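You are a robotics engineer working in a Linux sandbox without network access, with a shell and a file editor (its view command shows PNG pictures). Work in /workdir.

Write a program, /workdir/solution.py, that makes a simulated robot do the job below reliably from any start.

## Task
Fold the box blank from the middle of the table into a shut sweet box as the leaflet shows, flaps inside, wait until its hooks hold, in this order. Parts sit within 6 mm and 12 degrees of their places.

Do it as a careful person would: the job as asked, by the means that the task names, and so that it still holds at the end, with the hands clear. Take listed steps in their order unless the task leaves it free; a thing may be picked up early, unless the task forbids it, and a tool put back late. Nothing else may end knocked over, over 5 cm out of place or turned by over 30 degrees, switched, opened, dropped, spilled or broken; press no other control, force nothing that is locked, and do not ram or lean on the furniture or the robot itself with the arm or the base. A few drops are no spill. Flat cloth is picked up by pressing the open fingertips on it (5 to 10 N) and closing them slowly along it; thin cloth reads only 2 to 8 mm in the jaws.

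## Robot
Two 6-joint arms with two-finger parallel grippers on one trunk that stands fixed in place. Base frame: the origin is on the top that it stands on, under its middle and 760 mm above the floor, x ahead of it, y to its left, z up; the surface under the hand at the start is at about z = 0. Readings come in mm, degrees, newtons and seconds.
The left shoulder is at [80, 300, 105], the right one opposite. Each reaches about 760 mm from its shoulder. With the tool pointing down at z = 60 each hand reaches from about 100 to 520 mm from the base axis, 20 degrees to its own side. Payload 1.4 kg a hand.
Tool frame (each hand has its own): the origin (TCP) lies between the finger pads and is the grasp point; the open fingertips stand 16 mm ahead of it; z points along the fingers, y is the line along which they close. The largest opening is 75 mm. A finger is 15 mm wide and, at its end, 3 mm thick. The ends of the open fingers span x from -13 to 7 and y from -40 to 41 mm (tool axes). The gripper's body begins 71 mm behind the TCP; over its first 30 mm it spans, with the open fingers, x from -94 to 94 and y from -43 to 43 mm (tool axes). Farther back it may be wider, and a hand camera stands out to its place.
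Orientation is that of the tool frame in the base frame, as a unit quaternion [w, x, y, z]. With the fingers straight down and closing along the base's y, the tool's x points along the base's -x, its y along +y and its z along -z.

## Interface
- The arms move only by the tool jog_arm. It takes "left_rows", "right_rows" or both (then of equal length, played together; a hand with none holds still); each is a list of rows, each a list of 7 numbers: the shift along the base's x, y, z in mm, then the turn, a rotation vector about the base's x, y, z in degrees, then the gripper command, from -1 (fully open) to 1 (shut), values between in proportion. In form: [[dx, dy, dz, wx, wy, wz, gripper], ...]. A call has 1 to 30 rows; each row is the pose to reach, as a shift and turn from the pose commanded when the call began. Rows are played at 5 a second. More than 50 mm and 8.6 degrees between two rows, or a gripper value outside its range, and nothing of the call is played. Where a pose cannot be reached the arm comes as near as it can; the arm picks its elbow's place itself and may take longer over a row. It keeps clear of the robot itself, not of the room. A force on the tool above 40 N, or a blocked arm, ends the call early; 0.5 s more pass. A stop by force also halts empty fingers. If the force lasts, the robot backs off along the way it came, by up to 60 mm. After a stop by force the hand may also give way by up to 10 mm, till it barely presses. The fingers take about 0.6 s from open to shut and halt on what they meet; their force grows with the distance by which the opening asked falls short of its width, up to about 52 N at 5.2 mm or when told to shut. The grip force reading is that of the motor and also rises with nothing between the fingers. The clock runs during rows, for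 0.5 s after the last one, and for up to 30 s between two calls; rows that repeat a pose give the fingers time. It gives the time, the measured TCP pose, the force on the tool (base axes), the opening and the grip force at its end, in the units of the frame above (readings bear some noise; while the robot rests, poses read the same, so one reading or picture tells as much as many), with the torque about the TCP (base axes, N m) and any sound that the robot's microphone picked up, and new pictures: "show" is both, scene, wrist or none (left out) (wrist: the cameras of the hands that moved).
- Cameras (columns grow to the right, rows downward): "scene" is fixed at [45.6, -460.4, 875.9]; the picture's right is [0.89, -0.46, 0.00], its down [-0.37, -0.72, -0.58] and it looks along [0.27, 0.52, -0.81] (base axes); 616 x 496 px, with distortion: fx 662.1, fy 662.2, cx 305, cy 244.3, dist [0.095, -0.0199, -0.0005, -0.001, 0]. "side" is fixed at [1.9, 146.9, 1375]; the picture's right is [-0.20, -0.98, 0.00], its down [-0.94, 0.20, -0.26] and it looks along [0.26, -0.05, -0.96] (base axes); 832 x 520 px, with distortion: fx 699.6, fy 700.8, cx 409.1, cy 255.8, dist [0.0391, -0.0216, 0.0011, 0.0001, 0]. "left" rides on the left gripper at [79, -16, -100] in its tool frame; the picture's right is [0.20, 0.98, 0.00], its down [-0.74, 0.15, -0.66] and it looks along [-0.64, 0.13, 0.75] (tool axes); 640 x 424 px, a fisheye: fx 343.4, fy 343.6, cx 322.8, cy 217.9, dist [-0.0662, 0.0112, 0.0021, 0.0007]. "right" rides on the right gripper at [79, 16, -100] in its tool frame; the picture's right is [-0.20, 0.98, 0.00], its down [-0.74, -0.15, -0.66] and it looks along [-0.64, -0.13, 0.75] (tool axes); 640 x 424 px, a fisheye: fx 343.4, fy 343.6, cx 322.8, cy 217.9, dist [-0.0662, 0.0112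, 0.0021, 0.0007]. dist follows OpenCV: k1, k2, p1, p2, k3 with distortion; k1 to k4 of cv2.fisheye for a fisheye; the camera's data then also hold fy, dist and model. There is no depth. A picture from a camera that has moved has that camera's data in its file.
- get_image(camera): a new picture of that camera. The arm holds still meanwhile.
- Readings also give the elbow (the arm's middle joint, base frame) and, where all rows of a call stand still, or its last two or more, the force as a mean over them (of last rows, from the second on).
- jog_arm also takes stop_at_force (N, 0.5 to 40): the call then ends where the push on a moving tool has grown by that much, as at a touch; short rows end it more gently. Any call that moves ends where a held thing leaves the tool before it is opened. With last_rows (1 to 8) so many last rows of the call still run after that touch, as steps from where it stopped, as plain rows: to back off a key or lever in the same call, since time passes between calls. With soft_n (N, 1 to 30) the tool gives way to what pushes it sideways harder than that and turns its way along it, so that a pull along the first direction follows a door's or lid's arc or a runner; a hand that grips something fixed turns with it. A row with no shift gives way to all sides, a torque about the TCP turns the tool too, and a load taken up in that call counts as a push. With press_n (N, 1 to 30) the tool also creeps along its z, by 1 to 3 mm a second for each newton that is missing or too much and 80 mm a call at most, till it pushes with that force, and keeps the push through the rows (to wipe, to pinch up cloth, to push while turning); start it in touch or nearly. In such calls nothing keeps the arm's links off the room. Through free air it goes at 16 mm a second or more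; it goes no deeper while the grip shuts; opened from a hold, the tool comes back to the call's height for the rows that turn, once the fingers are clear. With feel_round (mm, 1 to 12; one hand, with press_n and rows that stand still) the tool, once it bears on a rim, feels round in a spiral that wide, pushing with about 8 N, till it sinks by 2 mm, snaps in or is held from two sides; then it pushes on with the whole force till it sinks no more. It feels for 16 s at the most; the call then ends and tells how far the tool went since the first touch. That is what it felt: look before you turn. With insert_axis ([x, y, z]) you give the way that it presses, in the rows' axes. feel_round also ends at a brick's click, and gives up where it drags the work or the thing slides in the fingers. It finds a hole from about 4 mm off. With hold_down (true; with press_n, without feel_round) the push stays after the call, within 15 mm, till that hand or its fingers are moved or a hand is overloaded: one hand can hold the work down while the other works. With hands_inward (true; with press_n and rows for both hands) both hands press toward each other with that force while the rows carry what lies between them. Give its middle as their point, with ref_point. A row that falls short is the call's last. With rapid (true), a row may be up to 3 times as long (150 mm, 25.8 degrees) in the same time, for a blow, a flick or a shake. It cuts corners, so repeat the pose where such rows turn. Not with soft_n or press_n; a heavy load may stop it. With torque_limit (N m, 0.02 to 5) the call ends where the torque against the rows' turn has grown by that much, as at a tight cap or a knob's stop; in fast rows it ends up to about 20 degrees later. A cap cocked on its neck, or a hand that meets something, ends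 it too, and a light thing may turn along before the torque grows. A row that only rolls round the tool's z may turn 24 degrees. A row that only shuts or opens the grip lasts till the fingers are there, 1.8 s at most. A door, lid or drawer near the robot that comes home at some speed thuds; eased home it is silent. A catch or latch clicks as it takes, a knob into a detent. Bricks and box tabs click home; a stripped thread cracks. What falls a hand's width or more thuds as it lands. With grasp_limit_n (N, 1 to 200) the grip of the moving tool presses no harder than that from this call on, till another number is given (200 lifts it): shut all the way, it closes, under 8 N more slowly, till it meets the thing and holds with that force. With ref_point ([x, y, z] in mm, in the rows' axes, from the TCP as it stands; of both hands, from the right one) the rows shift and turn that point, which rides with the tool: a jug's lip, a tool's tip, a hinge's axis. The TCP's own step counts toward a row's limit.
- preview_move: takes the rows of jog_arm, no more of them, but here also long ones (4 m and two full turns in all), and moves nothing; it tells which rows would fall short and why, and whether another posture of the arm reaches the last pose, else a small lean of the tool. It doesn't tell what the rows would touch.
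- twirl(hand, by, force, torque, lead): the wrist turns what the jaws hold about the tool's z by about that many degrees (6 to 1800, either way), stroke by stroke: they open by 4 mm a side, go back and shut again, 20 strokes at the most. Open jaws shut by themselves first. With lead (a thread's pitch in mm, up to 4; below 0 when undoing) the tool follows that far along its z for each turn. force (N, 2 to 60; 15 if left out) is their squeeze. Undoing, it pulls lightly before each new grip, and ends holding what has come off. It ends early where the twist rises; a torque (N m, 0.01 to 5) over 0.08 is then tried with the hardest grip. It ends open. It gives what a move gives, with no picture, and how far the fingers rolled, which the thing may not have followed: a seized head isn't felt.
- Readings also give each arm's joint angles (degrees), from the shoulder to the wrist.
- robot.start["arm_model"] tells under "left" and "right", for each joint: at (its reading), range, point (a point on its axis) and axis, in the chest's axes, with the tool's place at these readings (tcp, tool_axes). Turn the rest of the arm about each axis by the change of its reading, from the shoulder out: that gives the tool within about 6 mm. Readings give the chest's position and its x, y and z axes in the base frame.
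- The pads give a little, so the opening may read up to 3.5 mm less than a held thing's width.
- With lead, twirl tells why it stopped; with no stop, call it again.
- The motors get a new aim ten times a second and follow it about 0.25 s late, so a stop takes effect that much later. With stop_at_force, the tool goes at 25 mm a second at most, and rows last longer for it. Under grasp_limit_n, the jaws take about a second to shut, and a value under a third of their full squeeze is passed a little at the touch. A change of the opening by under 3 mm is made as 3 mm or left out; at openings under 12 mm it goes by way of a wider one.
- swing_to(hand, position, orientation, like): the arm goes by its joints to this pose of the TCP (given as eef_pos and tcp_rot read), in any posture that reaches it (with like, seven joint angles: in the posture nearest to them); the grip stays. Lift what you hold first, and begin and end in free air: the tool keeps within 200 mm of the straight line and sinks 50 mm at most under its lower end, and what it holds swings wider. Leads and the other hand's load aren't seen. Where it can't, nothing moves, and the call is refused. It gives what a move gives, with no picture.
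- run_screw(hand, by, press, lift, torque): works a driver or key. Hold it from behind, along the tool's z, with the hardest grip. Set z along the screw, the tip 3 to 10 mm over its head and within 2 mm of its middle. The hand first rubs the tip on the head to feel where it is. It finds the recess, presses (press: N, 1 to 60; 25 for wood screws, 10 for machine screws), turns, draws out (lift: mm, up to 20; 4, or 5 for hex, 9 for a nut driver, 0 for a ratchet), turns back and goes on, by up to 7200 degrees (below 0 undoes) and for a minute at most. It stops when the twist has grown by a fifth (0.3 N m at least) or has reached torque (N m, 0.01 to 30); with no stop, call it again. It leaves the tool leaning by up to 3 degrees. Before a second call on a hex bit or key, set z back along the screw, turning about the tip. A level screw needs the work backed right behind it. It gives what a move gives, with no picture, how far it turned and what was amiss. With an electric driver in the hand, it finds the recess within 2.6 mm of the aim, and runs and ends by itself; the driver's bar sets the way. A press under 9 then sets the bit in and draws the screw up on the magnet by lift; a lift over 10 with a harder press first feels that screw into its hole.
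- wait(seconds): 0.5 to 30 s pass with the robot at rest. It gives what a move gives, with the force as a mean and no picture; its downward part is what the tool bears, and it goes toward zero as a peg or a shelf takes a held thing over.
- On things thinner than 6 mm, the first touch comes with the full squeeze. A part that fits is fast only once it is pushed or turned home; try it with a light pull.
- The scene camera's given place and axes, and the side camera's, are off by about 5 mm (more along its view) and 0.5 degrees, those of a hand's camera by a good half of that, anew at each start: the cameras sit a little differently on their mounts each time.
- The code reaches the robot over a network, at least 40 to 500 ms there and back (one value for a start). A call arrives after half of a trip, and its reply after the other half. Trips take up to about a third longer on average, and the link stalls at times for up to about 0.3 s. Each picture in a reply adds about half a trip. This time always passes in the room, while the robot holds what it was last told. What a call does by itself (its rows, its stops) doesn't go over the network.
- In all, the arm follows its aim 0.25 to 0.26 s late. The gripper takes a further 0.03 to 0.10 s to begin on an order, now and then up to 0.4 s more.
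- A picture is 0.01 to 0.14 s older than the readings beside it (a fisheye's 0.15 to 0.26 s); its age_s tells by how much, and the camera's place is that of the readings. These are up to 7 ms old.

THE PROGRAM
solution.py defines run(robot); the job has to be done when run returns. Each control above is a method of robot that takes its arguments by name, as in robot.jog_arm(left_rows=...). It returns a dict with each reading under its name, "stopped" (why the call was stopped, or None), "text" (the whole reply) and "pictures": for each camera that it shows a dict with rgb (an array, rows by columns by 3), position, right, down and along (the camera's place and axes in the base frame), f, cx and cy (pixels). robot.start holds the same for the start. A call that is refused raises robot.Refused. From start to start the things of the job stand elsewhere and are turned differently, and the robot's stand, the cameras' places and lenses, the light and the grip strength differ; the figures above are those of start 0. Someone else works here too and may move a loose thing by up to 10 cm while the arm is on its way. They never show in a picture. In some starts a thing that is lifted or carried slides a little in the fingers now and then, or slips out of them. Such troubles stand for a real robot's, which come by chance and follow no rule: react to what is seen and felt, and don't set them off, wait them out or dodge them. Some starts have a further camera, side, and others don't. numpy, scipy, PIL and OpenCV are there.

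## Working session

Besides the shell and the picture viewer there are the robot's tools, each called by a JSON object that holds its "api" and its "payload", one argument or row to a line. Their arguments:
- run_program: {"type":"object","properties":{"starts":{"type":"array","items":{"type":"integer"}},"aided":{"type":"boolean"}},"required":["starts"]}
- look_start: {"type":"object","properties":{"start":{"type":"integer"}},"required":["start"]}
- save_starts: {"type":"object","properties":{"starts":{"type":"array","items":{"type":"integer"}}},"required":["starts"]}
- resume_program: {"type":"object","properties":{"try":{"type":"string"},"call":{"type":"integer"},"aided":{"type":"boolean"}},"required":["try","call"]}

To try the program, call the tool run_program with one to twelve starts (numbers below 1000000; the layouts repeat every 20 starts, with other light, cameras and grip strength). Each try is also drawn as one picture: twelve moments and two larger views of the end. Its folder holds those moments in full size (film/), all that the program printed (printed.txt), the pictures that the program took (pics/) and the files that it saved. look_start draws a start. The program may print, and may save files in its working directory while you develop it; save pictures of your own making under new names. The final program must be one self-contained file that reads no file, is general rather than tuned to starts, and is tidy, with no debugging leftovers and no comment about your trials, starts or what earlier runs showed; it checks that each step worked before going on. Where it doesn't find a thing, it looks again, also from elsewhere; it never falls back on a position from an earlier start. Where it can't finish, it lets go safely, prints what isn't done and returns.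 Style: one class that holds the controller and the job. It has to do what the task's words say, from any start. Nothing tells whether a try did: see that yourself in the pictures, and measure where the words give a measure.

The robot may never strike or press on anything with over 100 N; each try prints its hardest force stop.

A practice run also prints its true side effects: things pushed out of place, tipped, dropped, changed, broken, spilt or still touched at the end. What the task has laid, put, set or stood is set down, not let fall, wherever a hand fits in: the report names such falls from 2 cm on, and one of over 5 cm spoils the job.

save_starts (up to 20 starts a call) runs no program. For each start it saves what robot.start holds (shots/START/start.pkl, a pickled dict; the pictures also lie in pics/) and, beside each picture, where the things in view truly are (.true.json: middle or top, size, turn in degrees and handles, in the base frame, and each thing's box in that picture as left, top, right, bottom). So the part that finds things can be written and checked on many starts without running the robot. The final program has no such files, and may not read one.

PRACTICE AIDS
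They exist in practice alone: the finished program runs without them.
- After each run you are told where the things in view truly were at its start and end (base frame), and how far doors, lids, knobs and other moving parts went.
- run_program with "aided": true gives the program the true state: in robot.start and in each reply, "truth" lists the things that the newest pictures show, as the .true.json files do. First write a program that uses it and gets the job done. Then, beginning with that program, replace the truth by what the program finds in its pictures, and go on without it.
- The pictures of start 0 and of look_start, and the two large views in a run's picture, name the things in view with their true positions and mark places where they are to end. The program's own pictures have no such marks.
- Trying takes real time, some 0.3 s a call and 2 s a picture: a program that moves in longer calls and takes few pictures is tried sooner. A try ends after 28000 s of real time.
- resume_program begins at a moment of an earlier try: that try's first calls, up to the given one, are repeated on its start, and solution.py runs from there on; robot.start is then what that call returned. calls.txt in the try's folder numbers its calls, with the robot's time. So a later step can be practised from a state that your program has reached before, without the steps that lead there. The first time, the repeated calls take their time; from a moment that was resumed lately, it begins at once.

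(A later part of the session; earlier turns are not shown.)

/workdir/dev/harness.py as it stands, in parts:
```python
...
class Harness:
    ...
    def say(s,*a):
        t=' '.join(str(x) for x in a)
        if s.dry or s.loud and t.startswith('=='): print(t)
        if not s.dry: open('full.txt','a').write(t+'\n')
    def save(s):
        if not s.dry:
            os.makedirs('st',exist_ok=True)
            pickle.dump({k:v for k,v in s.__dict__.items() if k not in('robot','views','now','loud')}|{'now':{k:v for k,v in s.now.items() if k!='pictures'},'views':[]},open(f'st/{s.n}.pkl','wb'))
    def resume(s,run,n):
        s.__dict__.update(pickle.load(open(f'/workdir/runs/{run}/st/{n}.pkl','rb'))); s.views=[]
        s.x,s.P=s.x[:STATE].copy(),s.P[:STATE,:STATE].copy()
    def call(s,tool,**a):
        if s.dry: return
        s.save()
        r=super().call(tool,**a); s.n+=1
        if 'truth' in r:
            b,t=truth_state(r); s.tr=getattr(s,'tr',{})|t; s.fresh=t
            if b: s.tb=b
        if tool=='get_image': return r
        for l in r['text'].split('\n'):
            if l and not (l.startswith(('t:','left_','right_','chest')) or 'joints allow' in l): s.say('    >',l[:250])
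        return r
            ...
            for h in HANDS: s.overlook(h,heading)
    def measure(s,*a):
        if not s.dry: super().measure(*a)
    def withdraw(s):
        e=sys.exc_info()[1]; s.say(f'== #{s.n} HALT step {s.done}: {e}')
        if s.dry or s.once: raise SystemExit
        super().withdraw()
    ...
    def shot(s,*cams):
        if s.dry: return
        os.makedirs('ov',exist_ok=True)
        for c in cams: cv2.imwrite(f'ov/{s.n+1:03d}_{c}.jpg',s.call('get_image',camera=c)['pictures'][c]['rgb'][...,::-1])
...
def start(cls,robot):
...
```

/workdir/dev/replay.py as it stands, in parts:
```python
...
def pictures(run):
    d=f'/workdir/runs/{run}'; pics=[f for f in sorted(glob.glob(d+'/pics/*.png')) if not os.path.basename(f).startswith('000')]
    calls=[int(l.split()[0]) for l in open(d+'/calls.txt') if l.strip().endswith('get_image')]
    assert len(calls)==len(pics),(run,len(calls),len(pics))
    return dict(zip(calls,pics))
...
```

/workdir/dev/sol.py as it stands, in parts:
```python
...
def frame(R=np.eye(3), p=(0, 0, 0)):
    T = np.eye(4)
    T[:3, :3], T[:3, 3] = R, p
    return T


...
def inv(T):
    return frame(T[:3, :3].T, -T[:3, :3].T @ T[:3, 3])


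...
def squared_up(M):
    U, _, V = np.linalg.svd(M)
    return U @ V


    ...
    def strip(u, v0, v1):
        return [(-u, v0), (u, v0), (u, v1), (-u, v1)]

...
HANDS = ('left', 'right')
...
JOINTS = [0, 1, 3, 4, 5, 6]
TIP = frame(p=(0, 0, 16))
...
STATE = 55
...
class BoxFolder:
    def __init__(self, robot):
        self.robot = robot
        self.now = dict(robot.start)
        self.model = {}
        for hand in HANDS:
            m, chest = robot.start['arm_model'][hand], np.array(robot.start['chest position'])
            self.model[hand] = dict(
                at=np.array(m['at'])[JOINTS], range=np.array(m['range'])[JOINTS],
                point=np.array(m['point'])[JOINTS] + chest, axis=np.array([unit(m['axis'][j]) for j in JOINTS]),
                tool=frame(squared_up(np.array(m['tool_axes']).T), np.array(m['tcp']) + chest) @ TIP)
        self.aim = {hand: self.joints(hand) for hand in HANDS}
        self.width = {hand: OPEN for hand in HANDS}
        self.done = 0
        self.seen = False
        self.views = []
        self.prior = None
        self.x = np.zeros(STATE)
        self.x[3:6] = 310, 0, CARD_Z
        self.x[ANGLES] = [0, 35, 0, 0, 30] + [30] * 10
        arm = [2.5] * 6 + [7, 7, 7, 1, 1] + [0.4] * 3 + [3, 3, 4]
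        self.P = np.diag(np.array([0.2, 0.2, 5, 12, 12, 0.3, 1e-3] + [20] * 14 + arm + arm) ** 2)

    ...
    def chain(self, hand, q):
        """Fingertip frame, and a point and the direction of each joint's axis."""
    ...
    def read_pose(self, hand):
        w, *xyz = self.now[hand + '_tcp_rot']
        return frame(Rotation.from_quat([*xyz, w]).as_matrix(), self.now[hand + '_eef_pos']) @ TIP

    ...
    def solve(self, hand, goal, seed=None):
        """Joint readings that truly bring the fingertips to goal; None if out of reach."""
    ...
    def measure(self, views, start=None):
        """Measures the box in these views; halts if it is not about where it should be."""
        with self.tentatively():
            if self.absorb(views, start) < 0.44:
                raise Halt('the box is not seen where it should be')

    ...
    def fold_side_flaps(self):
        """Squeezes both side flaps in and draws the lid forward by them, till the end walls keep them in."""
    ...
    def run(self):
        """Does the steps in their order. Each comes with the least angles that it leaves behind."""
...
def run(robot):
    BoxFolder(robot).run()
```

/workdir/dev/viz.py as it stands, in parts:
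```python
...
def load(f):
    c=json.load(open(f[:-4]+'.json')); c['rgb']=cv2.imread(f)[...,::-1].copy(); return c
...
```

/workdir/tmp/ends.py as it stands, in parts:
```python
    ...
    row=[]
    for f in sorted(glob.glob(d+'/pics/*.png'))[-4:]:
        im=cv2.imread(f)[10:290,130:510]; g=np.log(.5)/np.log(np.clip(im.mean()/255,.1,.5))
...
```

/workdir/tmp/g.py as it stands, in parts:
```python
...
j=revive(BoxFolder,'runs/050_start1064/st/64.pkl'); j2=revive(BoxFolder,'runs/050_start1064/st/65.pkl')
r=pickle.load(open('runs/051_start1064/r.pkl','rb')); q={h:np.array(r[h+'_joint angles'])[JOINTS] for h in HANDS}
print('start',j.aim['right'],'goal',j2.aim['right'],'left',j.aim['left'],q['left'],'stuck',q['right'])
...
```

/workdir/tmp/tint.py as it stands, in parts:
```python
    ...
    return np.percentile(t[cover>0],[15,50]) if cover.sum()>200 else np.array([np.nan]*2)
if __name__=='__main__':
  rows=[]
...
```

View /workdir/tmp/m.png

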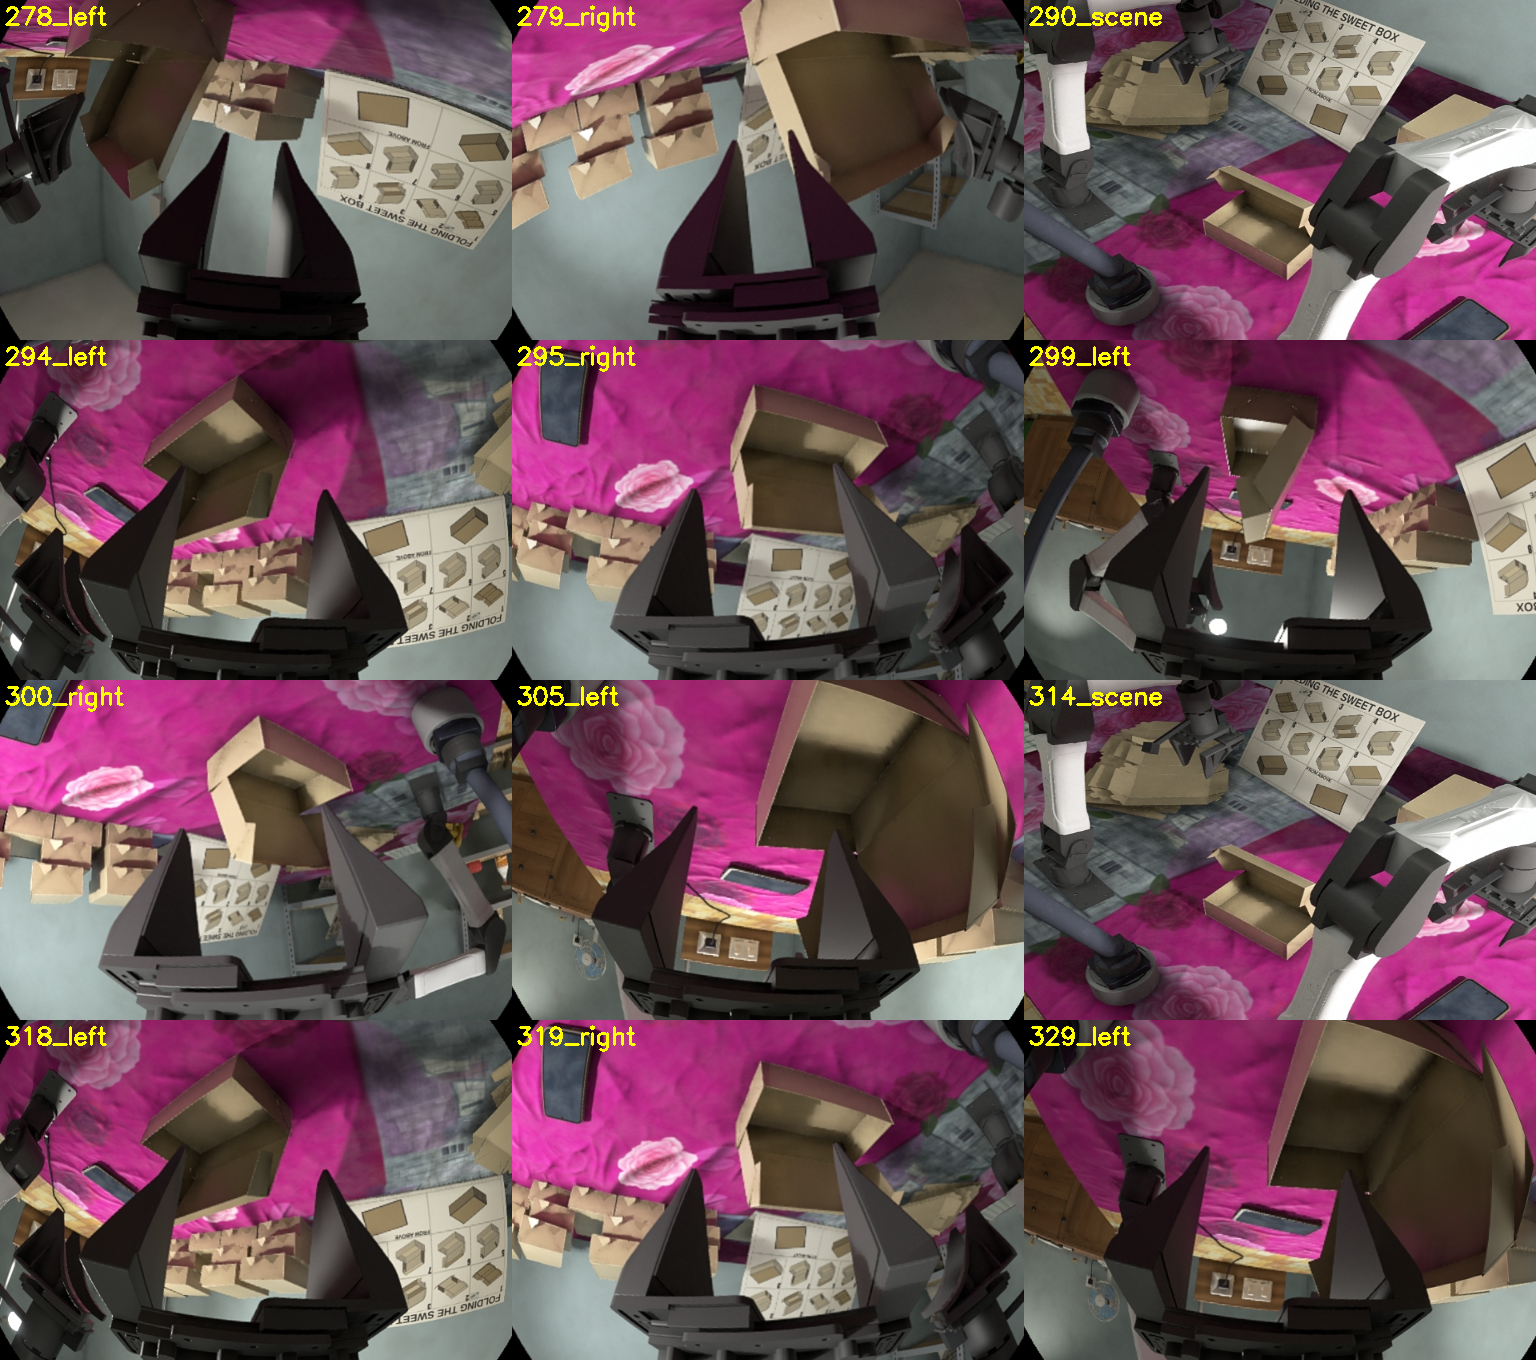

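```bash
cd /workdir; python - <<'E'
import glob,re
for d in sorted(glob.glob('runs/0[3-5]*_start*')):
    try: L=[l.rstrip() for l in open(d+'/full.txt')]
    except: continue
    if int(d[5:8])<39: continue
    out=[]
    for i,l in enumerate(L):
        if l.startswith('==') and 'fold_side_flaps' in l and 'travel' not in l:
            out.append(re.sub(r'\S*fold_side_flaps:\d+\S*|t=\d+|#\d+|== ','',l).strip())
    print(d[5:], ' | '.join(o for o in out)[:330])
E
```

```text
039_start103 seen 0.78 | 296 -14 1 y-91 t0 | 298 -14 1 y-90 t0 sideL=98 sideR=95 cornerR=94 cornerL=99 | 297 -16 1 y-91 t0 sideL=88 sideR=88 cornerL=91 lid=31 | 297 -16 1 y-91 t0 cornerR=88 cornerL=88 | seen 0.63
039_start105 seen 0.76 | 286 -22 1 y-91 t0 | 288 -23 1 y-91 t0 sideL=98 sideR=100 cornerL=98 cornerR=101 | 287 -23 1 y-91 t0 sideL=96 sideR=94 cornerL=96 cornerR=95 lid=37 | 287 -23 1 y-92 t0 cornerR=88 cornerL=88 sideR=88 sideL=88 | seen 0.59
039_start106 seen 0.83 | 268 -7 1 y-94 t0 | 270 -7 1 y-94 t0 sideL=99 sideR=98 cornerR=98 cornerL=99 tuck=45 | 270 -7 1 y-94 t0 sideR=93 sideL=92 cornerR=93 cornerL=91 lid=36 | 269 -7 1 y-94 t0 cornerL=88 cornerR=88 sideL=88 sideR=88 | seen 0.61
039_start108 seen 0.83 | 282 -12 1 y-91 t0 | 284 -14 1 y-91 t0 sideL=98 sideR=96 cornerR=96 cornerL=98 | 285 -15 1 y-91 t0 sideL=90 sideR=92 cornerR=92 cornerL=90 fhookR=89 lid=36 | 284 -14 1 y-91 t0 cornerR=88 sideL=88 sideR=88 | seen 0.69
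039_start109 seen 0.77 | 284 -9 1 y-90 t0 | 285 -10 1 y-90 t0 sideL=97 sideR=99 cornerR=100 cornerL=97 | 286 -11 1 y-90 t0 sideL=91 sideR=92 cornerR=92 cornerL=90 lid=35 | 285 -10 1 y-90 t0 cornerL=88 cornerR=88 sideL=88 sideR=88 | seen 0.60
039_start110 seen 0.77 | 280 -10 1 y-90 t0 | 282 -11 1 y-90 t0 sideL=96 sideR=96 cornerR=96 cornerL=96 tuck=46 | 282 -11 1 y-90 t0 lid=38 tuck=51 | 281 -11 1 y-90 t0 cornerL=88 cornerR=88 sideR=88 sideL=88 | seen 0.64
039_start111 seen 0.79 | 274 -14 1 y-93 t0 | 275 -14 1 y-94 t0 sideL=96 sideR=96 cornerR=96 cornerL=96 | 275 -15 1 y-94 t0 lid=38 | 274 -14 1 y-94 t0 cornerL=88 cornerR=88 sideL=88 sideR=88 | seen 0.55
039_start114 seen 0.83 | 280 -15 1 y-92 t0 | 280 -14 1 y-92 t0 sideL=98 sideR=98 cornerR=99 cornerL=98 tuck=45 | 279 -13 1 y-92 t0 sideL=92 sideR=92 cornerR=95 cornerL=92 lid=33 | 279 -14 1 y-92 t0 cornerL=88 sideL=88 cornerR=88 sideR=88 | seen 0.57
039_start115 seen 0.75 | 273 -12 1 y-92 t0 | 274 -13 1 y-92 t0 sideL=93 sideR=100 cornerR=100 cornerL=94 | 273 -13 1 y-91 t0 sideR=98 cornerR=103 lid=38 | 273 -12 1 y-91 t0 cornerR=88 cornerL=88 sideL=88 sideR=88 lid=36 | seen 0.54
039_start116 seen 0.82 | 275 -13 1 y-88 t0 | 277 -14 1 y-88 t0 sideL=101 sideR=99 cornerR=99 cornerL=101 | 276 -14 1 y-88 t0 sideL=96 sideR=96 cornerR=97 cornerL=96 lid=38 | 276 -14 1 y-88 t0 cornerR=88 cornerL=88 sideL=88 sideR=88 lid=34 | seen 0.62
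040_start105 
041_start105 
042_start108 
042_start114 seen 0.81 | 281 -10 1 y-91 t0 | 282 -11 1 y-91 t0 sideL=101 sideR=98 cornerR=98 cornerL=102 tuck=44 | 281 -11 1 y-91 t0 sideL=88 sideR=88 cornerR=92 cornerL=91 lid=29 | 281 -11 1 y-91 t0 cornerR=88 cornerL=88 | seen 0.57 | seen 0.47  sideR=103(88) cornerL=95(88) sideL=96(88) lid=24(29) tuck=99(51) | 275 -10 1 y-90 t1 | 274 -13 1
042_start202 seen 0.82 | 287 -18 1 y-92 t0 | 289 -18 1 y-92 t0 sideL=99 sideR=100 cornerR=100 cornerL=100 tuck=44 | 288 -18 1 y-92 t0 sideL=95 sideR=96 cornerR=96 cornerL=95 lid=39 | 288 -18 1 y-92 t0 cornerR=88 cornerL=88 sideL=88 sideR=88 | seen 0.64
042_start213 
042_start217 
042_start218 seen 0.77 | 282 -6 1 y-92 t0 | 284 -8 1 y-92 t0 sideL=98 sideR=105 cornerR=106 cornerL=98 tuck=45 | 283 -8 1 y-92 t0 sideR=88 sideL=88 cornerR=88 cornerL=88 lid=26 | 283 -8 1 y-92 t0 | seen 0.65
042_start219 
042_start227 seen 0.69 | 281 -10 1 y-91 t0 | 282 -9 1 y-91 t0 sideL=96 sideR=99 cornerR=100 cornerL=97 lid=-0 | 281 -9 1 y-91 t0 lid=37 | 281 -9 1 y-91 t0 cornerR=88 cornerL=88 sideL=88 sideR=88 lid=32 | seen 0.65
043_start108 seen 0.79 | 286 -9 1 y-90 t0 fhookR=20 | 287 -10 1 y-90 t0 sideL=98 sideR=98 cornerR=99 cornerL=98 | 286 -10 1 y-89 t0 sideL=95 sideR=96 cornerR=96 cornerL=96 fhookR=89 lid=38 | 285 -10 1 y-89 t0 cornerR=88 cornerL=88 sideL=88 sideR=88 | seen 0.66
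043_start114 seen 0.82 | 274 -10 1 y-93 t0 | 275 -10 1 y-93 t0 sideL=100 sideR=102 cornerR=103 cornerL=101 | 274 -11 1 y-92 t0 sideL=88 sideR=88 cornerR=95 cornerL=90 lid=29 | 274 -11 1 y-92 t0 cornerR=88 cornerL=88 tuck=44 | seen 0.56  lid=22(29)
043_start217 seen 0.72 | 296 -9 1 y-91 t0 | 297 -8 1 y-91 t0 sideL=100 sideR=101 cornerR=102 cornerL=100 | 297 -9 1 y-91 t0 sideR=88 sideL=88 cornerR=91 cornerL=90 lid=31 | 297 -9 1 y-91 t0 cornerR=88 cornerL=88 | seen 0.65
043_start218 seen 0.76 | 278 -12 1 y-92 t0 | 281 -12 1 y-92 t0 sideL=100 sideR=98 cornerR=99 cornerL=101 | 280 -13 1 y-92 t0 sideR=95 sideL=92 cornerL=92 lid=34 | 280 -13 1 y-92 t0 cornerR=88 cornerL=88 sideL=88 sideR=88 lid=32 | seen 0.62
044_start108 seen 0.82 | 287 -10 1 y-90 t0 | 288 -12 1 y-90 t0 sideL=96 sideR=101 cornerR=102 cornerL=96 lid=-1 | 289 -11 1 y-89 t0 sideR=95 cornerR=95 fhookR=89 lid=41 | 288 -11 1 y-89 t0 cornerR=88 cornerL=88 sideL=88 sideR=88 | seen 0.71
044_start114 seen 0.83 | 276 -11 1 y-91 t0 | 277 -11 1 y-91 t0 sideL=100 sideR=100 cornerR=100 cornerL=100 | 276 -13 1 y-92 t0 sideR=88 sideL=88 cornerR=92 cornerL=92 lid=28 | 276 -13 1 y-92 t0 cornerR=88 cornerL=88 | seen 0.64
044_start213 seen 0.75 | 279 -19 1 y-95 t0 fhookR=20 | 279 -18 1 y-95 t0 sideL=100 sideR=95 cornerR=95 cornerL=100 tuck=44 | 279 -19 1 y-95 t0 sideL=96 cornerL=96 cornerR=97 fhookR=89 lid=37 | 278 -19 1 y-95 t0 cornerL=88 cornerR=88 sideL=88 sideR=88 | seen 0.70
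044_start218 seen 0.77 | 286 -11 1 y-93 t0 | 288 -12 1 y-93 t0 sideL=99 sideR=101 cornerR=102 cornerL=100 | 286 -12 1 y-93 t0 sideR=88 sideL=88 cornerR=93 cornerL=90 lid=30 | 286 -12 1 y-93 t0 cornerR=88 cornerL=88 | seen 0.64
044_start219 seen 0.76 | 280 -3 1 y-91 t0 | 282 -4 1 y-91 t0 sideL=92 sideR=98 cornerR=98 cornerL=93 tuck=44 | 282 -4 1 y-90 t0 sideL=95 lid=39 tuck=46 | 280 -4 1 y-90 t0 cornerR=88 cornerL=88 sideL=88 sideR=88 | seen 0.67
044_start301 seen 0.84 | 289 -10 1 y-91 t0 | 290 -12 1 y-91 t0 sideL=99 sideR=95 cornerR=95 cornerL=100 lid=-3 tuck=45 | 289 -11 1 y-91 t0 sideL=96 cornerR=97 cornerL=96 lid=37 tuck=48 | 288 -11 1 y-91 t0 cornerR=88 cornerL=88 sideR=88 sideL=88 lid=33 | seen 0.70
044_start306 seen 0.80 | 261 -16 1 y-89 t0 | 262 -17 1 y-89 t0 sideL=97 sideR=98 cornerR=98 cornerL=97 | 262 -18 1 y-89 t0 sideL=91 sideR=92 cornerR=91 cornerL=90 lid=35 | 261 -18 1 y-89 t0 cornerR=88 cornerL=88 sideR=88 sideL=88 | seen 0.65
044_start315 seen 0.84 | 269 -10 1 y-92 t0 | 271 -11 1 y-92 t0 sideL=99 sideR=98 cornerR=98 cornerL=99 | 270 -11 1 y-92 t0 sideL=96 cornerR=96 cornerL=96 lid=38 | 270 -11 1 y-92 t0 cornerL=88 cornerR=88 sideL=88 sideR=88 lid=35 | seen 0.63
045_start402 seen 0.81 | 291 -22 1 y-87 t0 | 293 -24 1 y-87 t0 sideL=97 sideR=98 cornerR=99 cornerL=97 tuck=45 | 293 -23 1 y-86 t0 cornerL=95 lid=39 tuck=49 | 293 -24 1 y-86 t0 cornerR=88 cornerL=88 sideL=88 sideR=88 | seen 0.65
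045_start403 seen 0.75 | 286 -17 1 y-89 t0 | 288 -19 1 y-89 t0 sideL=96 sideR=99 cornerR=99 cornerL=96 | 287 -18 1 y-89 t0 sideL=93 sideR=94 cornerR=94 cornerL=93 lid=40 | 286 -18 1 y-89 t0 cornerR=88 cornerL=88 sideL=88 sideR=88 | seen 0.67
045_start407 PLAN {'fold_side_flaps': 6, 'fold_corner_tabs': 5, 'hook_right_end': 11} | seen 0.79 | 271 -12 1 y-89 t0 | 273 -14 1 y-89 t0 sideL=92 sideR=107 cornerR=108 cornerL=92 | 272 -15 1 y-88 t0 sideR=99 cornerR=104 lid=36 | 271 -14 1 y-88 t0 cornerR=88 sideR=88 sideL=88 cornerL=88
045_start408 seen 0.77 | 279 -8 1 y-92 t0 fhookR=20 | 280 -10 1 y-92 t0 sideL=95 sideR=100 cornerR=100 cornerL=95 tuck=44 | 280 -10 1 y-92 t0 sideR=97 fhookR=89 lid=38 tuck=47 | 280 -9 1 y-92 t0 cornerR=88 cornerL=88 sideL=88 sideR=88 lid=36 | seen 0.67
045_start411 seen 0.80 | 265 -10 1 y-90 t0 | 267 -10 1 y-90 t0 sideL=98 sideR=99 cornerR=99 cornerL=99 | 267 -11 1 y-89 t0 lid=38 | 267 -10 1 y-90 t0 cornerR=88 cornerL=88 sideL=88 sideR=88 lid=36 | seen 0.70
045_start416 PLAN {'fold_side_flaps': 2, 'hook_left_end': 4, 'hook_right_end': 12} | seen 0.78 | 268 -11 1 y-89 t0 | 269 -13 1 y-89 t0 sideL=105 sideR=98 cornerR=98 cornerL=107 tuck=45 | 268 -14 1 y-89 t0 sideR=88 sideL=88 cornerR=93 cornerL=91 lid=29 | 268 -14 1 y-89 t0 cornerR=88 cornerL=88 | seen 0.67
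046_start502 seen 0.70 | 277 -14 1 y-94 t0 | 278 -14 1 y-94 t0 sideL=96 sideR=98 cornerR=98 cornerL=97 | seen 0.74 | 276 -20 1 y-91 t0 | 276 -21 1 y-91 t0 sideL=98 sideR=103 cornerL=98 cornerR=104 tuck=43 | 275 -21 1 y-91 t0 sideL=94 sideR=97 cornerR=98 cornerL=94 lid=38 | 273 -21 1 y-91 t0 cornerR=88 cornerL=88 sideL=88 sideR=88 lid=35 | se
046_start505 seen 0.76 | 263 -27 1 y-88 t0 | 265 -26 1 y-88 t0 sideL=99 sideR=97 cornerR=97 cornerL=100 | 266 -28 1 y-87 t0 sideL=95 cornerL=95 cornerR=100 lid=39 | 265 -27 1 y-87 t0 cornerR=88 cornerL=88 sideR=88 sideL=88 lid=36 | seen 0.65
046_start509 seen 0.75 | 268 -13 1 y-91 t0 | 269 -13 1 y-91 t0 sideL=100 sideR=97 cornerR=97 cornerL=101 | 269 -13 1 y-90 t0 sideL=97 cornerR=99 cornerL=97 lid=38 tuck=47 | 269 -13 1 y-91 t0 cornerR=88 cornerL=88 sideL=88 sideR=88 tuck=45 lid=32 | seen 0.66
046_start511 seen 0.78 | 271 -8 1 y-91 t0 | 272 -8 1 y-91 t0 sideL=100 sideR=95 cornerR=95 cornerL=101 lid=-3 | 271 -9 1 y-91 t0 sideL=95 cornerL=95 lid=38 | 270 -8 1 y-91 t0 cornerL=88 cornerR=88 sideL=88 sideR=88 | seen 0.68
046_start514 seen 0.80 | 264 -11 1 y-91 t0 | 264 -12 1 y-91 t0 sideL=98 sideR=100 cornerR=100 cornerL=98 | 263 -12 1 y-90 t0 sideL=94 sideR=95 cornerL=94 lid=36 | 262 -12 1 y-90 t0 cornerR=88 sideL=88 cornerL=88 sideR=88 | seen 0.67
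046_start517 seen 0.79 | 295 6 1 y-92 t0 | 297 5 1 y-92 t0 sideL=94 sideR=93 cornerR=92 cornerL=94 tuck=45 | 296 6 1 y-91 t0 cornerR=94 lid=51 | 295 6 1 y-91 t0 cornerL=88 cornerR=88 sideL=88 sideR=88 | seen 0.63
048_start604 
048_start608 
048_start612 
050_start1064 
053_start47286 seen 0.81 | 256 -11 1 y-90 t0 | 257 -11 1 y-90 t0 sideL=98 sideR=94 cornerR=94 cornerL=98 tuck=46 | 258 -11 1 y-91 t0 sideL=92 cornerL=92 lid=38 tuck=48 | 258 -11 1 y-91 t0 cornerL=88 cornerR=88 sideL=88 sideR=88 lid=36 | seen 0.67
053_start61930 seen 0.78 | 275 -12 1 y-89 t0 | 276 -13 1 y-89 t0 sideR=98 sideL=99 cornerL=99 cornerR=99 | 276 -13 1 y-88 t0 sideL=93 sideR=92 cornerR=92 cornerL=93 lid=34 | 276 -13 1 y-88 t0 cornerR=88 cornerL=88 sideL=88 sideR=88 | seen 0.65
```

```bash
cd /workdir; cat dev/viz.py | head -70; cat > dev/again.py <<'E'
"""re-runs the program offline on the pictures of an unaided try"""
from harness import *
import json
class Again(Harness,BoxFolder):
    def __init__(s,run,like,out):
        s.__dict__.update(pickle.load(open(f'/workdir/runs/{like}/st/0.pkl','rb'))); s.views=[]
        d=f'/workdir/runs/{run}'; s.pics=[f for f in sorted(glob.glob(d+'/pics/*.png')) if not os.path.basename(f).startswith('000')]
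        s.calls=[int(l.split()[0]) for l in open(d+'/calls.txt') if l.strip().endswith('get_image')]
        s.mount={}
        for h in HANDS:
            c=load(f'{d}/pics/000_{h}.png'); s.mount[h]=inv(s.read_pose(h))@s.given(c)
        os.makedirs(out,exist_ok=True); os.chdir(out); open('full.txt','w')
    def given(s,c): return frame(squared_up(np.column_stack([c['right'],c['down'],c['along']])),c['position'])
    def put(s,h,q):
        a=np.zeros(7); a[JOINTS]=q; s.now[h+'_joint angles']=a; T=s.chain(h,q)[0]@inv(TIP)
        s.now[h+'_eef_pos']=T[:3,3]; s.now[h+'_tcp_rot']=np.roll(Rotation.from_matrix(T[:3,:3]).as_quat(),1)
    def play(s,steps,hold=0):
        for h in steps:
            s.aim[h],s.width[h]=steps[h][-1]; s.put(h,s.aim[h]); s.now[h+'_width']=s.width[h]
    def call(s,tool,**a):
        if tool!='get_image': return
        f=s.pics.pop(0); s.n=s.calls.pop(0); h=a['camera']
        if h not in f: s.say('== DIVERGED',f,h); raise SystemExit
        c=load(f)
        if h in HANDS:
            x=s.x; s.x=np.zeros(STATE); q=s.solve(h,s.given(c)@inv(s.mount[h]),s.aim[h]); s.x=x
            if q is None: s.say('== NO IK',f); q=s.aim[h]
            if abs(q-s.aim[h]).max()>4: s.say('== off',f[-14:],q-s.aim[h])
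            s.put(h,q)
        s.save()
        return dict(pictures={h:c})
    def withdraw(s):
        e=sys.exc_info()[1]; s.say(f'== #{s.n} HALT step {s.done}: {e}'); BoxFolder.withdraw(s)
if __name__=='__main__':
    j=Again(sys.argv[1],sys.argv[2],'/workdir/tmp/again_'+sys.argv[1])
    try: j.run()
    except (SystemExit,IndexError): pass
E
cd dev; (timeout 560 python again.py 052_start47286 053_start47286 > ../tmp/a1.txt 2>&1 &  timeout 560 python again.py 052_start61930 053_start61930 > ../tmp/a2.txt 2>&1 ; wait); cat ../tmp/a1.txt ../tmp/a2.txt; nproc
```

```text
import sys,json,pickle,glob
from sol import *
POSE=slice(0,6)
np.set_printoptions(suppress=True,linewidth=220,precision=1)
TRUE={'front wall':'front','back wall':'back','far end wall':'endR','near end wall':'endL','far front hook tab':'fhookR','near front hook tab':'fhookL','far back hook tab':'bhookR','near back hook tab':'bhookL','lid':'lid','tuck flap':'tuck','far lid side flap':'sideR','near lid side flap':'sideL','far lid corner tab':'cornerR','near lid corner tab':'cornerL'}
A0=np.array([dict(floor=0,front=51.5,back=-1.4,endR=23.9,endL=37.8,fhookR=10,fhookL=20,bhookR=24,bhookL=61.9,lid=1,tuck=34,sideR=33.9,sideL=31.9,cornerR=16,cornerL=41.9)[n] for n in PANELS])
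def load(f):
    c=json.load(open(f[:-4]+'.json')); c['rgb']=cv2.imread(f)[...,::-1].copy(); return c
def overlay(v,k=1,text=''):
    im=cv2.resize(v['cam']['rgb'][...,::-1],None,fx=k,fy=k,interpolation=cv2.INTER_CUBIC); m=v.get('edges')
    im[cv2.resize(cv2.morphologyEx(v['free'],cv2.MORPH_GRADIENT,np.ones((2,2))),(im.shape[1],im.shape[0]),interpolation=0)>0]=(255,128,0)
    if m:
      for p,d,w,u in zip(m['p'],m['offset'],m['weight'],m['outline']|m['inner']):
        cv2.circle(im,tuple(((p+.5)*k).astype(int)),1,(0,255,0) if w>0 and abs(d)<2 else (0,0,255) if u else (255,255,0),-1)
    cv2.putText(im,text,(5,im.shape[0]-8),0,0.6,(0,255,255),2)
    return im
def sheet(ims,cols,sc,out='/workdir/tmp/m.png'):
    ims=[cv2.resize(i,None,fx=sc,fy=sc,interpolation=cv2.INTER_AREA) for i in ims]
    h=max(i.shape[0] for i in ims); w=max(i.shape[1] for i in ims)
    ims=[cv2.copyMakeBorder(i,0,h-i.shape[0],0,w-i.shape[1],0) for i in ims]
    while len(ims)%cols: ims.append(np.zeros((h,w,3),np.uint8))
    cv2.imwrite(out,np.vstack([np.hstack(ims[j:j+cols]) for j in range(0,len(ims),cols)]))
class Fake:
    def __init__(s,n): s.start=pickle.load(open(f'/workdir/shots/{n}/start.pkl','rb'))
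Could not fold the right corner tab: the right hand cannot reach [ 297. -116.  221.].
Could not fold the side flaps: the box is not seen where it should be.
Could not fold the side flaps: the box is not seen where it should be.
Could not fold the side flaps: the box is not seen where it should be.
Could not fold the side flaps: the box is not seen where it should be.
Could not fold the side flaps: the crease "lid" is seen at 20 degrees only.
Could not fold the side flaps: the crease "lid" is seen at 20 degrees only.
Could not tuck the lid in: the crease "lid" is seen at 71 degrees only.
Could not fold the side flaps: the right hand cannot reach [ 285. -160.   55.].
Could not fold the side flaps: the right hand cannot reach [ 286. -159.   55.].
Could not fold the side flaps: the right hand cannot reach [ 287. -158.   56.].
The box is folded and shut.
2
```

```bash
cd /workdir; grep -E '^#|HALT|FOUND|DIVERG|off' tmp/again_052_start47286/full.txt | sed -n '26,62p' | sed -E 's/ true None//; s/front=[0-9]+ back/back/; s/(f|b)hook[RL]=(8[89]|90) //g; s/end[RL]=(89|9[01]) //g' | cut -c1-220
```

```text
== #153 HALT step 3: the right hand cannot reach [ 297. -116.  221.]
== off /200_right.png [-57.6  42.8 -26.4  -4.3  -4.8 -16.7]
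== off /205_right.png [ 10.  -26.1   9.4  -2.2  11.   38.4]
#175 look ('left', 'right', 'left', 'right') share 0.83 pose [  0.1   0.1 -77.8 244.2 -31.8   1.1] back=90 lid=-11 tuck=28 sideR=43 cornerR=56 sideL=26 cornerL=39 6.0s
== #175 FOUND done=3 [-77.8 244.2 -31.8]
#179 look ('left',) share 0.75 pose [  0.    0.1 -77.8 243.6 -32.4   1.1] back=90 lid=-12 tuck=27 sideR=43 cornerR=62 sideL=27 cornerL=41 8.1s
#187 look ('left',) share 0.67 pose [  0.   -0.  -89.5 271.2 -14.3   1.2] back=90 lid=-12 tuck=27 sideR=43 cornerR=62 sideL=27 cornerL=41 0.3s
#197 look ('left', 'right', 'left', 'right') share 0.82 pose [ -0.1  -0.1 -89.1 271.9 -13.8   1.2] back=90 lid=-12 tuck=28 sideR=43 cornerR=63 sideL=26 cornerL=41 1.4s
#201 look ('right',) share 0.83 pose [ -0.1  -0.1 -89.  271.9 -13.5   1.2] back=90 lid=-11 tuck=29 sideR=43 cornerR=63 sideL=26 cornerL=41 0.4s
#208 look ('right',) share 0.77 pose [  0.   -0.2 -89.5 269.1 -13.7   0.8] back=90 lid=-10 tuck=31 sideR=43 cornerR=60 sideL=26 cornerL=41 0.4s
#212 look ('left',) share 0.87 pose [ -0.   -0.1 -89.5 268.6 -14.1   0.7] back=90 lid=-10 tuck=31 sideR=43 cornerR=60 sideL=26 cornerL=38 0.3s
#219 look ('left',) share 0.81 pose [ -0.2   0.1 -89.1 268.5 -15.    1.1] back=90 lid=-10 tuck=32 sideR=43 cornerR=60 sideL=26 cornerL=59 0.5s
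#223 look ('right',) share 0.74 pose [ -0.1  -0.  -88.9 267.6 -15.    1.5] back=90 lid=-10 tuck=32 sideR=43 cornerR=60 sideL=26 cornerL=58 0.5s
#231 look ('left', 'right') share 0.79 pose [  0.   -0.2 -89.2 268.  -14.3   1.8] back=90 lid=-11 tuck=50 sideR=29 cornerR=64 sideL=15 cornerL=56 1.5s
#236 look ('left', 'right') share 0.83 pose [  0.   -0.3 -89.  268.7 -13.1   1.7] back=90 lid=-11 tuck=50 sideR=29 cornerR=66 sideL=14 cornerL=55 3.7s
#243 look ('left', 'right') share 0.32 pose [  0.3   0.1 -88.  268.7 -14.    1.2] back=90 lid=22 tuck=48 sideR=88? cornerR=90 sideL=89 cornerL=90 1.6s
== #243 HALT step 6: the box is not seen where it should be
#263 look ('left', 'right', 'left', 'right') share 0.82 pose [ -0.   -0.  -80.5 264.4 -35.    1.2] back=91 lid=19 tuck=49 sideR=90 cornerR=91 sideL=42 cornerL=59 8.2s
== #263 FOUND done=6 [-80.5 264.4 -35. ]
#267 look ('left',) share 0.34 pose [ -0.   -0.  -80.5 264.9 -35.    1.2] back=90 lid=20 tuck=49 sideR=90 cornerR=91 sideL=43 cornerL=59 9.1s
== #267 HALT step 6: the box is not seen where it should be
#286 look ('left', 'right', 'left', 'right') share 0.83 pose [ -0.   -0.  -80.7 264.5 -34.5   1.2] back=90 lid=19 tuck=50 sideR=90 cornerR=91 sideL=44 cornerL=60 7.0s
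== #286 FOUND done=6 [-80.7 264.5 -34.5]
#290 look ('left',) share 0.42 pose [ -0.   -0.1 -80.7 264.6 -34.6   1.3] back=90 lid=19 tuck=50 sideR=90 cornerR=91 sideL=43 cornerL=60 9.0s
== #290 HALT step 6: the box is not seen where it should be
#309 look ('left', 'right', 'left', 'right') share 0.82 pose [ -0.    0.  -80.7 264.3 -34.3   1.2] back=90 lid=18 tuck=49 sideR=90 cornerR=91 sideL=43 cornerL=59 6.2s
== #309 FOUND done=6 [-80.7 264.3 -34.3]
#313 look ('left',) share 0.45 pose [ -0.   -0.  -80.7 264.4 -34.5   1.3] back=90 lid=19 tuck=49 sideR=90 cornerR=91 sideL=42 cornerL=59 7.1s
#321 look ('left',) share 0.37 pose [  0.    0.1 -90.1 271.8 -12.6   1.3] back=89 lid=19 tuck=49 sideR=90 cornerR=91 sideL=42 cornerL=59 0.2s
== #321 HALT step 6: the box is not seen where it should be
#340 look ('left', 'right', 'left', 'right') share 0.80 pose [ -0.   -0.1 -89.2 270.8 -14.3   1.3] back=89 lid=19 tuck=45 sideR=63 cornerR=70 sideL=43 cornerL=60 5.6s
== #340 FOUND done=6 [-89.2 270.8 -14.3]
#345 look ('left', 'right') share 0.74 pose [  0.   -0.1 -89.2 271.  -13.6   1.3] back=89 lid=19 tuck=45 sideR=60 cornerR=69 sideL=43 cornerL=58 8.0s
#352 look ('left', 'right') share 0.66 pose [  0.    0.3 -91.6 268.5  -8.1   1.1] back=89 lid=20 tuck=50 sideR=62 cornerR=90 sideL=88? cornerL=90 1.3s
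== #352 HALT step 6: the crease "lid" is seen at 20 degrees only
#372 look ('left', 'right', 'left', 'right') share 0.80 pose [ -0.   -0.1 -91.6 268.6  -7.7   1.3] back=89 lid=19 tuck=51 sideR=63 cornerR=67 sideL=53 cornerL=63 5.6s
== #372 FOUND done=6 [-91.6 268.6  -7.7]
```

```bash
cd /workdir; grep -E '^#|HALT|FOUND|DIVERG|off' tmp/again_052_start61930/full.txt | tail -32 | sed -E 's/ true None//; s/front=[0-9]+ back/back/; s/(f|b)hook[RL]=(8[89]|90) //g; s/end[RL]=(89|9[01]) //g' | cut -c1-220
```

```text
#111 look ('left',) share 0.88 pose [ -0.1  -0.2 -88.6 273.3  -9.6   1.3] back=91 lid=-7 tuck=31 endR=37 fhookR=1 bhookR=2 sideR=23 cornerR=17 fhookL=86 sideL=30 cornerL=41 0.7s
#117 look ('left', 'right') share 0.70 pose [ -0.    0.1 -88.5 273.9 -10.5   1.2] back=90 lid=-7 tuck=31 endR=37 fhookR=2 bhookR=2 sideR=23 cornerR=17 sideL=30 cornerL=41 0.6s
#122 look ('right',) share 0.79 pose [ -0.    0.2 -88.4 275.7 -10.8   1. ] back=90 lid=-7 tuck=31 endR=37 fhookR=2 bhookR=2 sideR=23 cornerR=17 sideL=30 cornerL=41 0.5s
#129 look ('right',) share 0.89 pose [ -0.3  -0.1 -87.9 276.1  -9.9   1.3] back=90 lid=-7 tuck=31 fhookR=41 bhookR=2 sideR=23 cornerR=17 sideL=30 cornerL=41 0.5s
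#134 look ('right',) share 0.88 pose [ -0.2  -0.1 -88.  276.3  -9.5   1.2] back=90 lid=-7 tuck=31 bhookR=2 sideR=23 cornerR=17 sideL=30 cornerL=41 0.4s
#137 look ('right',) share 0.82 pose [ -0.1   0.2 -88.2 276.9 -10.8   1.4] back=90 lid=-7 tuck=31 bhookR=2 sideR=23 cornerR=17 sideL=30 cornerL=41 1.2s
#143 look ('right',) share 0.84 pose [ -0.1  -0.  -87.8 277.7 -10.7   1.1] back=90 lid=-7 tuck=31 bhookR=46 sideR=23 cornerR=17 sideL=30 cornerL=41 0.5s
#148 look ('right',) share 0.85 pose [ -0.3   0.1 -87.9 277.6 -10.8   1.5] back=90 lid=-7 tuck=31 bhookR=92? sideR=23 cornerR=17 sideL=30 cornerL=41 0.3s
#153 look ('right',) share 0.76 pose [  0.   -0.3 -88.1 278.6 -11.7   1.4] back=90 lid=-6 tuck=28 sideR=23 cornerR=15 sideL=30 cornerL=41 0.5s
#160 look ('right',) share 0.85 pose [ -0.2   0.3 -88.1 280.8 -12.5   1.3] back=90 lid=-5 tuck=28 sideR=23 cornerR=60 sideL=30 cornerL=41 0.3s
#164 look ('left',) share 0.77 pose [ -0.2   0.3 -88.1 281.7 -12.4   1.3] back=90 lid=-5 tuck=28 sideR=23 cornerR=60 sideL=30 cornerL=41 0.3s
#171 look ('left',) share 0.81 pose [ -0.3   0.2 -87.2 281.  -14.3   1.1] back=90 lid=-4 tuck=29 sideR=23 cornerR=60 sideL=30 cornerL=62 0.7s
#175 look ('right',) share 0.70 pose [ -0.2  -0.  -86.8 280.4 -14.4   1.4] back=90 lid=-5 tuck=30 sideR=23 cornerR=60 sideL=30 cornerL=61 1.6s
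#183 look ('left', 'right') share 0.77 pose [ -0.   -0.2 -86.5 281.8 -13.2   1.6] back=90 lid=-4 tuck=47 sideR=26 cornerR=60 sideL=13 cornerL=56 2.4s
#188 look ('left', 'right') share 0.83 pose [  0.   -0.2 -86.6 282.3 -12.    1.3] back=90 lid=-4 tuck=47 sideR=25 cornerR=59 sideL=12 cornerL=56 3.3s
#195 look ('left', 'right') share 0.67 pose [ -0.    0.2 -84.5 282.7 -13.3   1.2] back=90 lid=36 tuck=47 sideR=90 cornerR=91 sideL=89 cornerL=90 2.4s
#203 look ('left', 'right') share 0.78 pose [ -0.    0.1 -84.5 281.2 -12.9   1.3] back=90 lid=59 tuck=49 sideR=88 cornerR=91 sideL=88 cornerL=90 1.5s
#216 look ('left', 'right') share 0.83 pose [  0.1  -0.  -84.3 282.  -14.2   1.3] back=90 lid=71 tuck=68 sideR=88 cornerR=91 sideL=88 cornerL=89 1.2s
== #216 HALT step 8: the crease "lid" is seen at 71 degrees only
#235 look ('left', 'right', 'left', 'right') share 0.82 pose [  0.    0.  -84.1 284.  -13.9   1.2] back=89 lid=72 tuck=61 sideR=72 cornerR=89? sideL=63 cornerL=89? 5.5s
== #235 FOUND done=6 [-84.1 284.  -13.9]
== #235 HALT step 6: the right hand cannot reach [ 285. -160.   55.]
#255 look ('left', 'right', 'left', 'right') share 0.83 pose [  0.    0.1 -84.  284.5 -12.4   1.2] back=89 lid=72 tuck=62 sideR=71 cornerR=89? sideL=62 cornerL=89? 7.4s
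== #255 FOUND done=6 [-84.  284.5 -12.4]
== #255 HALT step 6: the right hand cannot reach [ 286. -159.   55.]
#275 look ('left', 'right', 'left', 'right') share 0.82 pose [  0.    0.1 -83.9 285.4 -11.4   1.2] back=89 lid=72 tuck=62 sideR=70 cornerR=89? sideL=63 cornerL=88? 5.1s
== #275 FOUND done=6 [-83.9 285.4 -11.4]
== #275 HALT step 6: the right hand cannot reach [ 287. -158.   56.]
#295 look ('left', 'right', 'left', 'right') share 0.83 pose [  0.    0.1 -83.9 285.3 -10.1   1.2] back=89 lid=72 tuck=62 sideR=71 cornerR=89? sideL=64 cornerL=89? 5.7s
== #295 FOUND done=8 [-83.9 285.3 -10.1]
#308 look ('left', 'right') share 0.88 pose [  0.    0.  -83.6 285.7  -9.1   1.2] back=89 lid=80 tuck=100 sideR=88 cornerR=87 sideL=88 cornerL=87 1.6s
#323 look ('left', 'right', 'left', 'right') share 0.78 pose [ -0.   -0.1 -83.6 286.6 -10.9   1.1] back=89 lid=93 tuck=100 endR=92 sideR=82 cornerR=88 sideL=77 cornerL=86 5.3s
```

```bash
cd /workdir; python - <<'E'
import re
s=open('dev/again.py').read()
s=s.replace("    def withdraw(s):","""    def measure(s,*a):
        try: super().measure(*a)
        finally: n=s.n; s.n=f'after{n}'; s.save(); s.n=n
    def withdraw(s):""")
open('dev/again.py','w').write(s)
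E
cd dev; (timeout 560 python again.py 052_start47286 053_start47286 > ../tmp/a1.txt 2>&1 &  timeout 560 python again.py 052_start61930 053_start61930 > ../tmp/a2.txt 2>&1 ; wait); cd ..; ls tmp/again_052_start47286/st | grep after | tr '\n' ' '; cat dev/part.py; cat dev/inject.py
```

```text
after100.pkl after106.pkl after111.pkl after117.pkl after12.pkl after122.pkl after129.pkl after134.pkl after137.pkl after143.pkl after148.pkl after153.pkl after16.pkl after175.pkl after179.pkl after187.pkl after197.pkl after201.pkl after208.pkl after212.pkl after219.pkl after223.pkl after231.pkl after236.pkl after24.pkl after243.pkl after263.pkl after267.pkl after28.pkl after286.pkl after290.pkl after309.pkl after313.pkl after321.pkl after340.pkl after345.pkl after352.pkl after36.pkl after372.pkl after377.pkl after384.pkl after46.pkl after51.pkl after59.pkl after67.pkl after81.pkl after86.pkl after90.pkl after95.pkl import sys; sys.path.insert(0,'/workdir/dev')
from harness import *
class Dev(Harness,BoxFolder):
    once=True
    def script(s): s.run()
    def hook(s,*a): raise SystemExit
def run(robot): start(Dev,robot)
import sys; sys.path.insert(0,'/workdir/dev')
from harness import *
STEPS='raise_walls hook_end fold_corner_tab fold_tuck_flap fold_side_flaps lower_lid tuck_in shut_lid'.split()
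PLAYS=[32,14,25,7,7,9,7,5,11,4]
class Dev(Harness,BoxFolder):
    fuse=-1
    def script(s):
        rng=np.random.default_rng(int(abs(s.now['right_eef_pos'][2]*1000+s.now['left_eef_pos'][0]*10)))
        s.plan={int(i):int(rng.integers(2,PLAYS[i]+1)) for i in rng.choice(10,3,replace=False,p=np.array([3,2,2.5,2,2,2,2,2,1.5,1])/20)}
        s.say('== PLAN',s.plan); s.run()
    def play(s,steps,hold=0):
        super().play(steps,hold); s.fuse-=1
        if s.fuse==0: raise Halt('INJECTED')
def wrap(n):
    def f(s,*a):
        s.fuse=s.plan.pop(s.done,-1)
        try: getattr(BoxFolder,n)(s,*a)
        finally: s.fuse=-1
    return f
for n in STEPS: setattr(Dev,n,wrap(n))
def run(robot): start(Dev,robot)
```

```bash
cd /workdir; cat > solution.py <<'E'
import sys; sys.path.insert(0,'/workdir/dev')
from harness import *
class Dev(Harness,BoxFolder):
    once=True; skip=True
    def script(s):
        now=dict(s.robot.start); s.__dict__.update(pickle.load(open('/workdir/tmp/again_052_start47286/st/after236.pkl','rb'))); s.now.update(now); s.n=236
        for h in HANDS: s.aim[h]=s.cmd[h] if hasattr(s,'cmd') else s.aim[h]
        s.fold_side_flaps()
    def travel(s,*a): pass
    def look(s,*a):
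        if s.skip: s.skip=False
        else: super().look(*a)
    def play(s,steps,hold=0):
        n=len(steps['left'])
        for i in range(0,n,6):
            super().play({h:v[i:i+6] for h,v in steps.items()},hold*(i+6>=n)); s.shot('left')
def run(robot): start(Dev,robot)
E
```

```text
(no output)
```

{"api": "resume_program", "payload": {
  "try": "052_start47286",
  "call": 236,
  "aided": true
}}

```text
start 47286: the program ran to its end; ended at 482 s after 21 calls; force stops 0; side effects: none; picture: runs/054_start47286/film.png
truly, at the start (base frame, mm): box blank middle [290.0, -10.0, 1.0], turned -81.0 degrees; far front hook tab middle [426.0, 342.0, 26.0], turned to 20.0 degrees (shut 90.0, open 0.0); far lid corner tab middle [359.0, 224.0, 14.0], turned to 16.0 degrees (shut 90.0, open 0.0); far front hook tab middle [355.0, 400.0, 12.0], turned to -0.0 degrees (shut 90.0, open 0.0); far end wall middle [478.0, 396.0, 25.0], turned to 22.0 degrees (shut 90.0, open 0.0); front wall middle [342.0, 408.0, 20.0], turned to 13.0 degrees (shut 90.0, open 0.0); mobile phone middle [311.0, -378.0, 5.0], turned -93.0 degrees; near lid corner tab middle [343.0, 399.0, 3.0], turned to 0.0 degrees (shut 90.0, open 0.0); near lid corner tab middle [334.0, 395.0, 2.0], turned to 0.0 degrees (shut 90.0, open 0.0); near lid corner tab middle [337.0, 410.0, 4.0], turned to 0.0 degrees (shut 90.0, open 0.0); far lid side flap middle [367.0, 161.0, 11.0], turned to 33.9 degrees (shut 90.0, open 0.0); near lid corner tab middle [300.0, 392.0, 1.0], turned to 0.0 degrees (shut 90.0, open 0.0); tuck flap middle [256.0, 210.0, 9.0], turned to 34.0 degrees (shut 90.0, open 0.0); box blank middle [392.0, 468.0, 16.0], turned -130.0 degrees; near lid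 side flap middle [603.0, -261.0, 139.0], turned to 88.7 degrees (shut 90.0, open 0.0); front wall middle [322.0, 462.0, 14.0], turned to -0.0 degrees (shut 90.0, open 0.0)
truly, at the end (base frame, mm): box blank middle [247.0, -40.0, 1.0], turned -167.0 degrees; far lid corner tab middle [273.0, -130.0, 147.0], turned to 65.1 degrees (shut 90.0, open 0.0); far lid side flap middle [294.0, -128.0, 99.0], turned to 60.2 degrees (shut 90.0, open 0.0); near lid side flap middle [253.0, 65.0, 100.0], turned to 40.1 degrees (shut 90.0, open 0.0); far front hook tab middle [232.0, -137.0, 24.0], turned to 88.9 degrees (shut 90.0, open 0.0); far end wall middle [267.0, -127.0, 25.0], turned to 89.7 degrees (shut 90.0, open 0.0); near lid corner tab middle [231.0, 54.0, 148.0], turned to 57.9 degrees (shut 90.0, open 0.0); far back hook tab middle [303.0, -120.0, 23.0], turned to 88.7 degrees (shut 90.0, open 0.0); near back hook tab middle [262.0, 57.0, 23.0], turned to 88.5 degrees (shut 90.0, open 0.0); near end wall middle [227.0, 47.0, 25.0], turned to 89.7 degrees (shut 90.0, open 0.0); near front hook tab middle [191.0, 40.0, 24.0], turned to 88.7 degrees (shut 90.0, open 0.0); tuck flap middle [262.0, -37.0, 161.0], turned to 46.4 degrees (shut 90.0, open 0.0); lid middle [287.0, -31.0, 102.0], turned to 14.0 degrees (shut 90.0, open 0.0); front wall middle [194.0, -52.0, 26.0], turned to 89.5 degrees (shut 90.0, open 0.0); back wall middle [299.0, -28.0, 26.0], turned to 90.0 degrees (shut 90.0, open 0.0); mobile phone middle [311.0, -378.0, 5.0], turned -93.0 degrees
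truly, parts that move: far front hook tab turns from 90 (shut) to 0 (open) degrees: 20 at the start, 20 to 20 on the way, 20 at the end; far lid corner tab turns from 90 (shut) to 0 (open) degrees: 16 at the start, 15.2 to 123 on the way, 65.1 at the end; far front hook tab turns from 90 (shut) to 0 (open) degrees: -0 at the start, -0 to -0 on the way, -0 at the end; far end wall turns from 90 (shut) to 0 (open) degrees: 22 at the start, 22 to 90.1 on the way, 89.7 at the end; front wall turns from 90 (shut) to 0 (open) degrees: 13 at the start, 13 to 13 on the way, 13 at the end; near lid corner tab turns from 90 (shut) to 0 (open) degrees: 0 at the start, 0 to 0 on the way, 0 at the end; near lid corner tab turns from 90 (shut) to 0 (open) degrees: 0 at the start, 0 to 0 on the way, 0 at the end; near lid corner tab turns from 90 (shut) to 0 (open) degrees: 0 at the start, 0 to 0 on the way, 0 at the end
HALT the box is not seen where it should be
```

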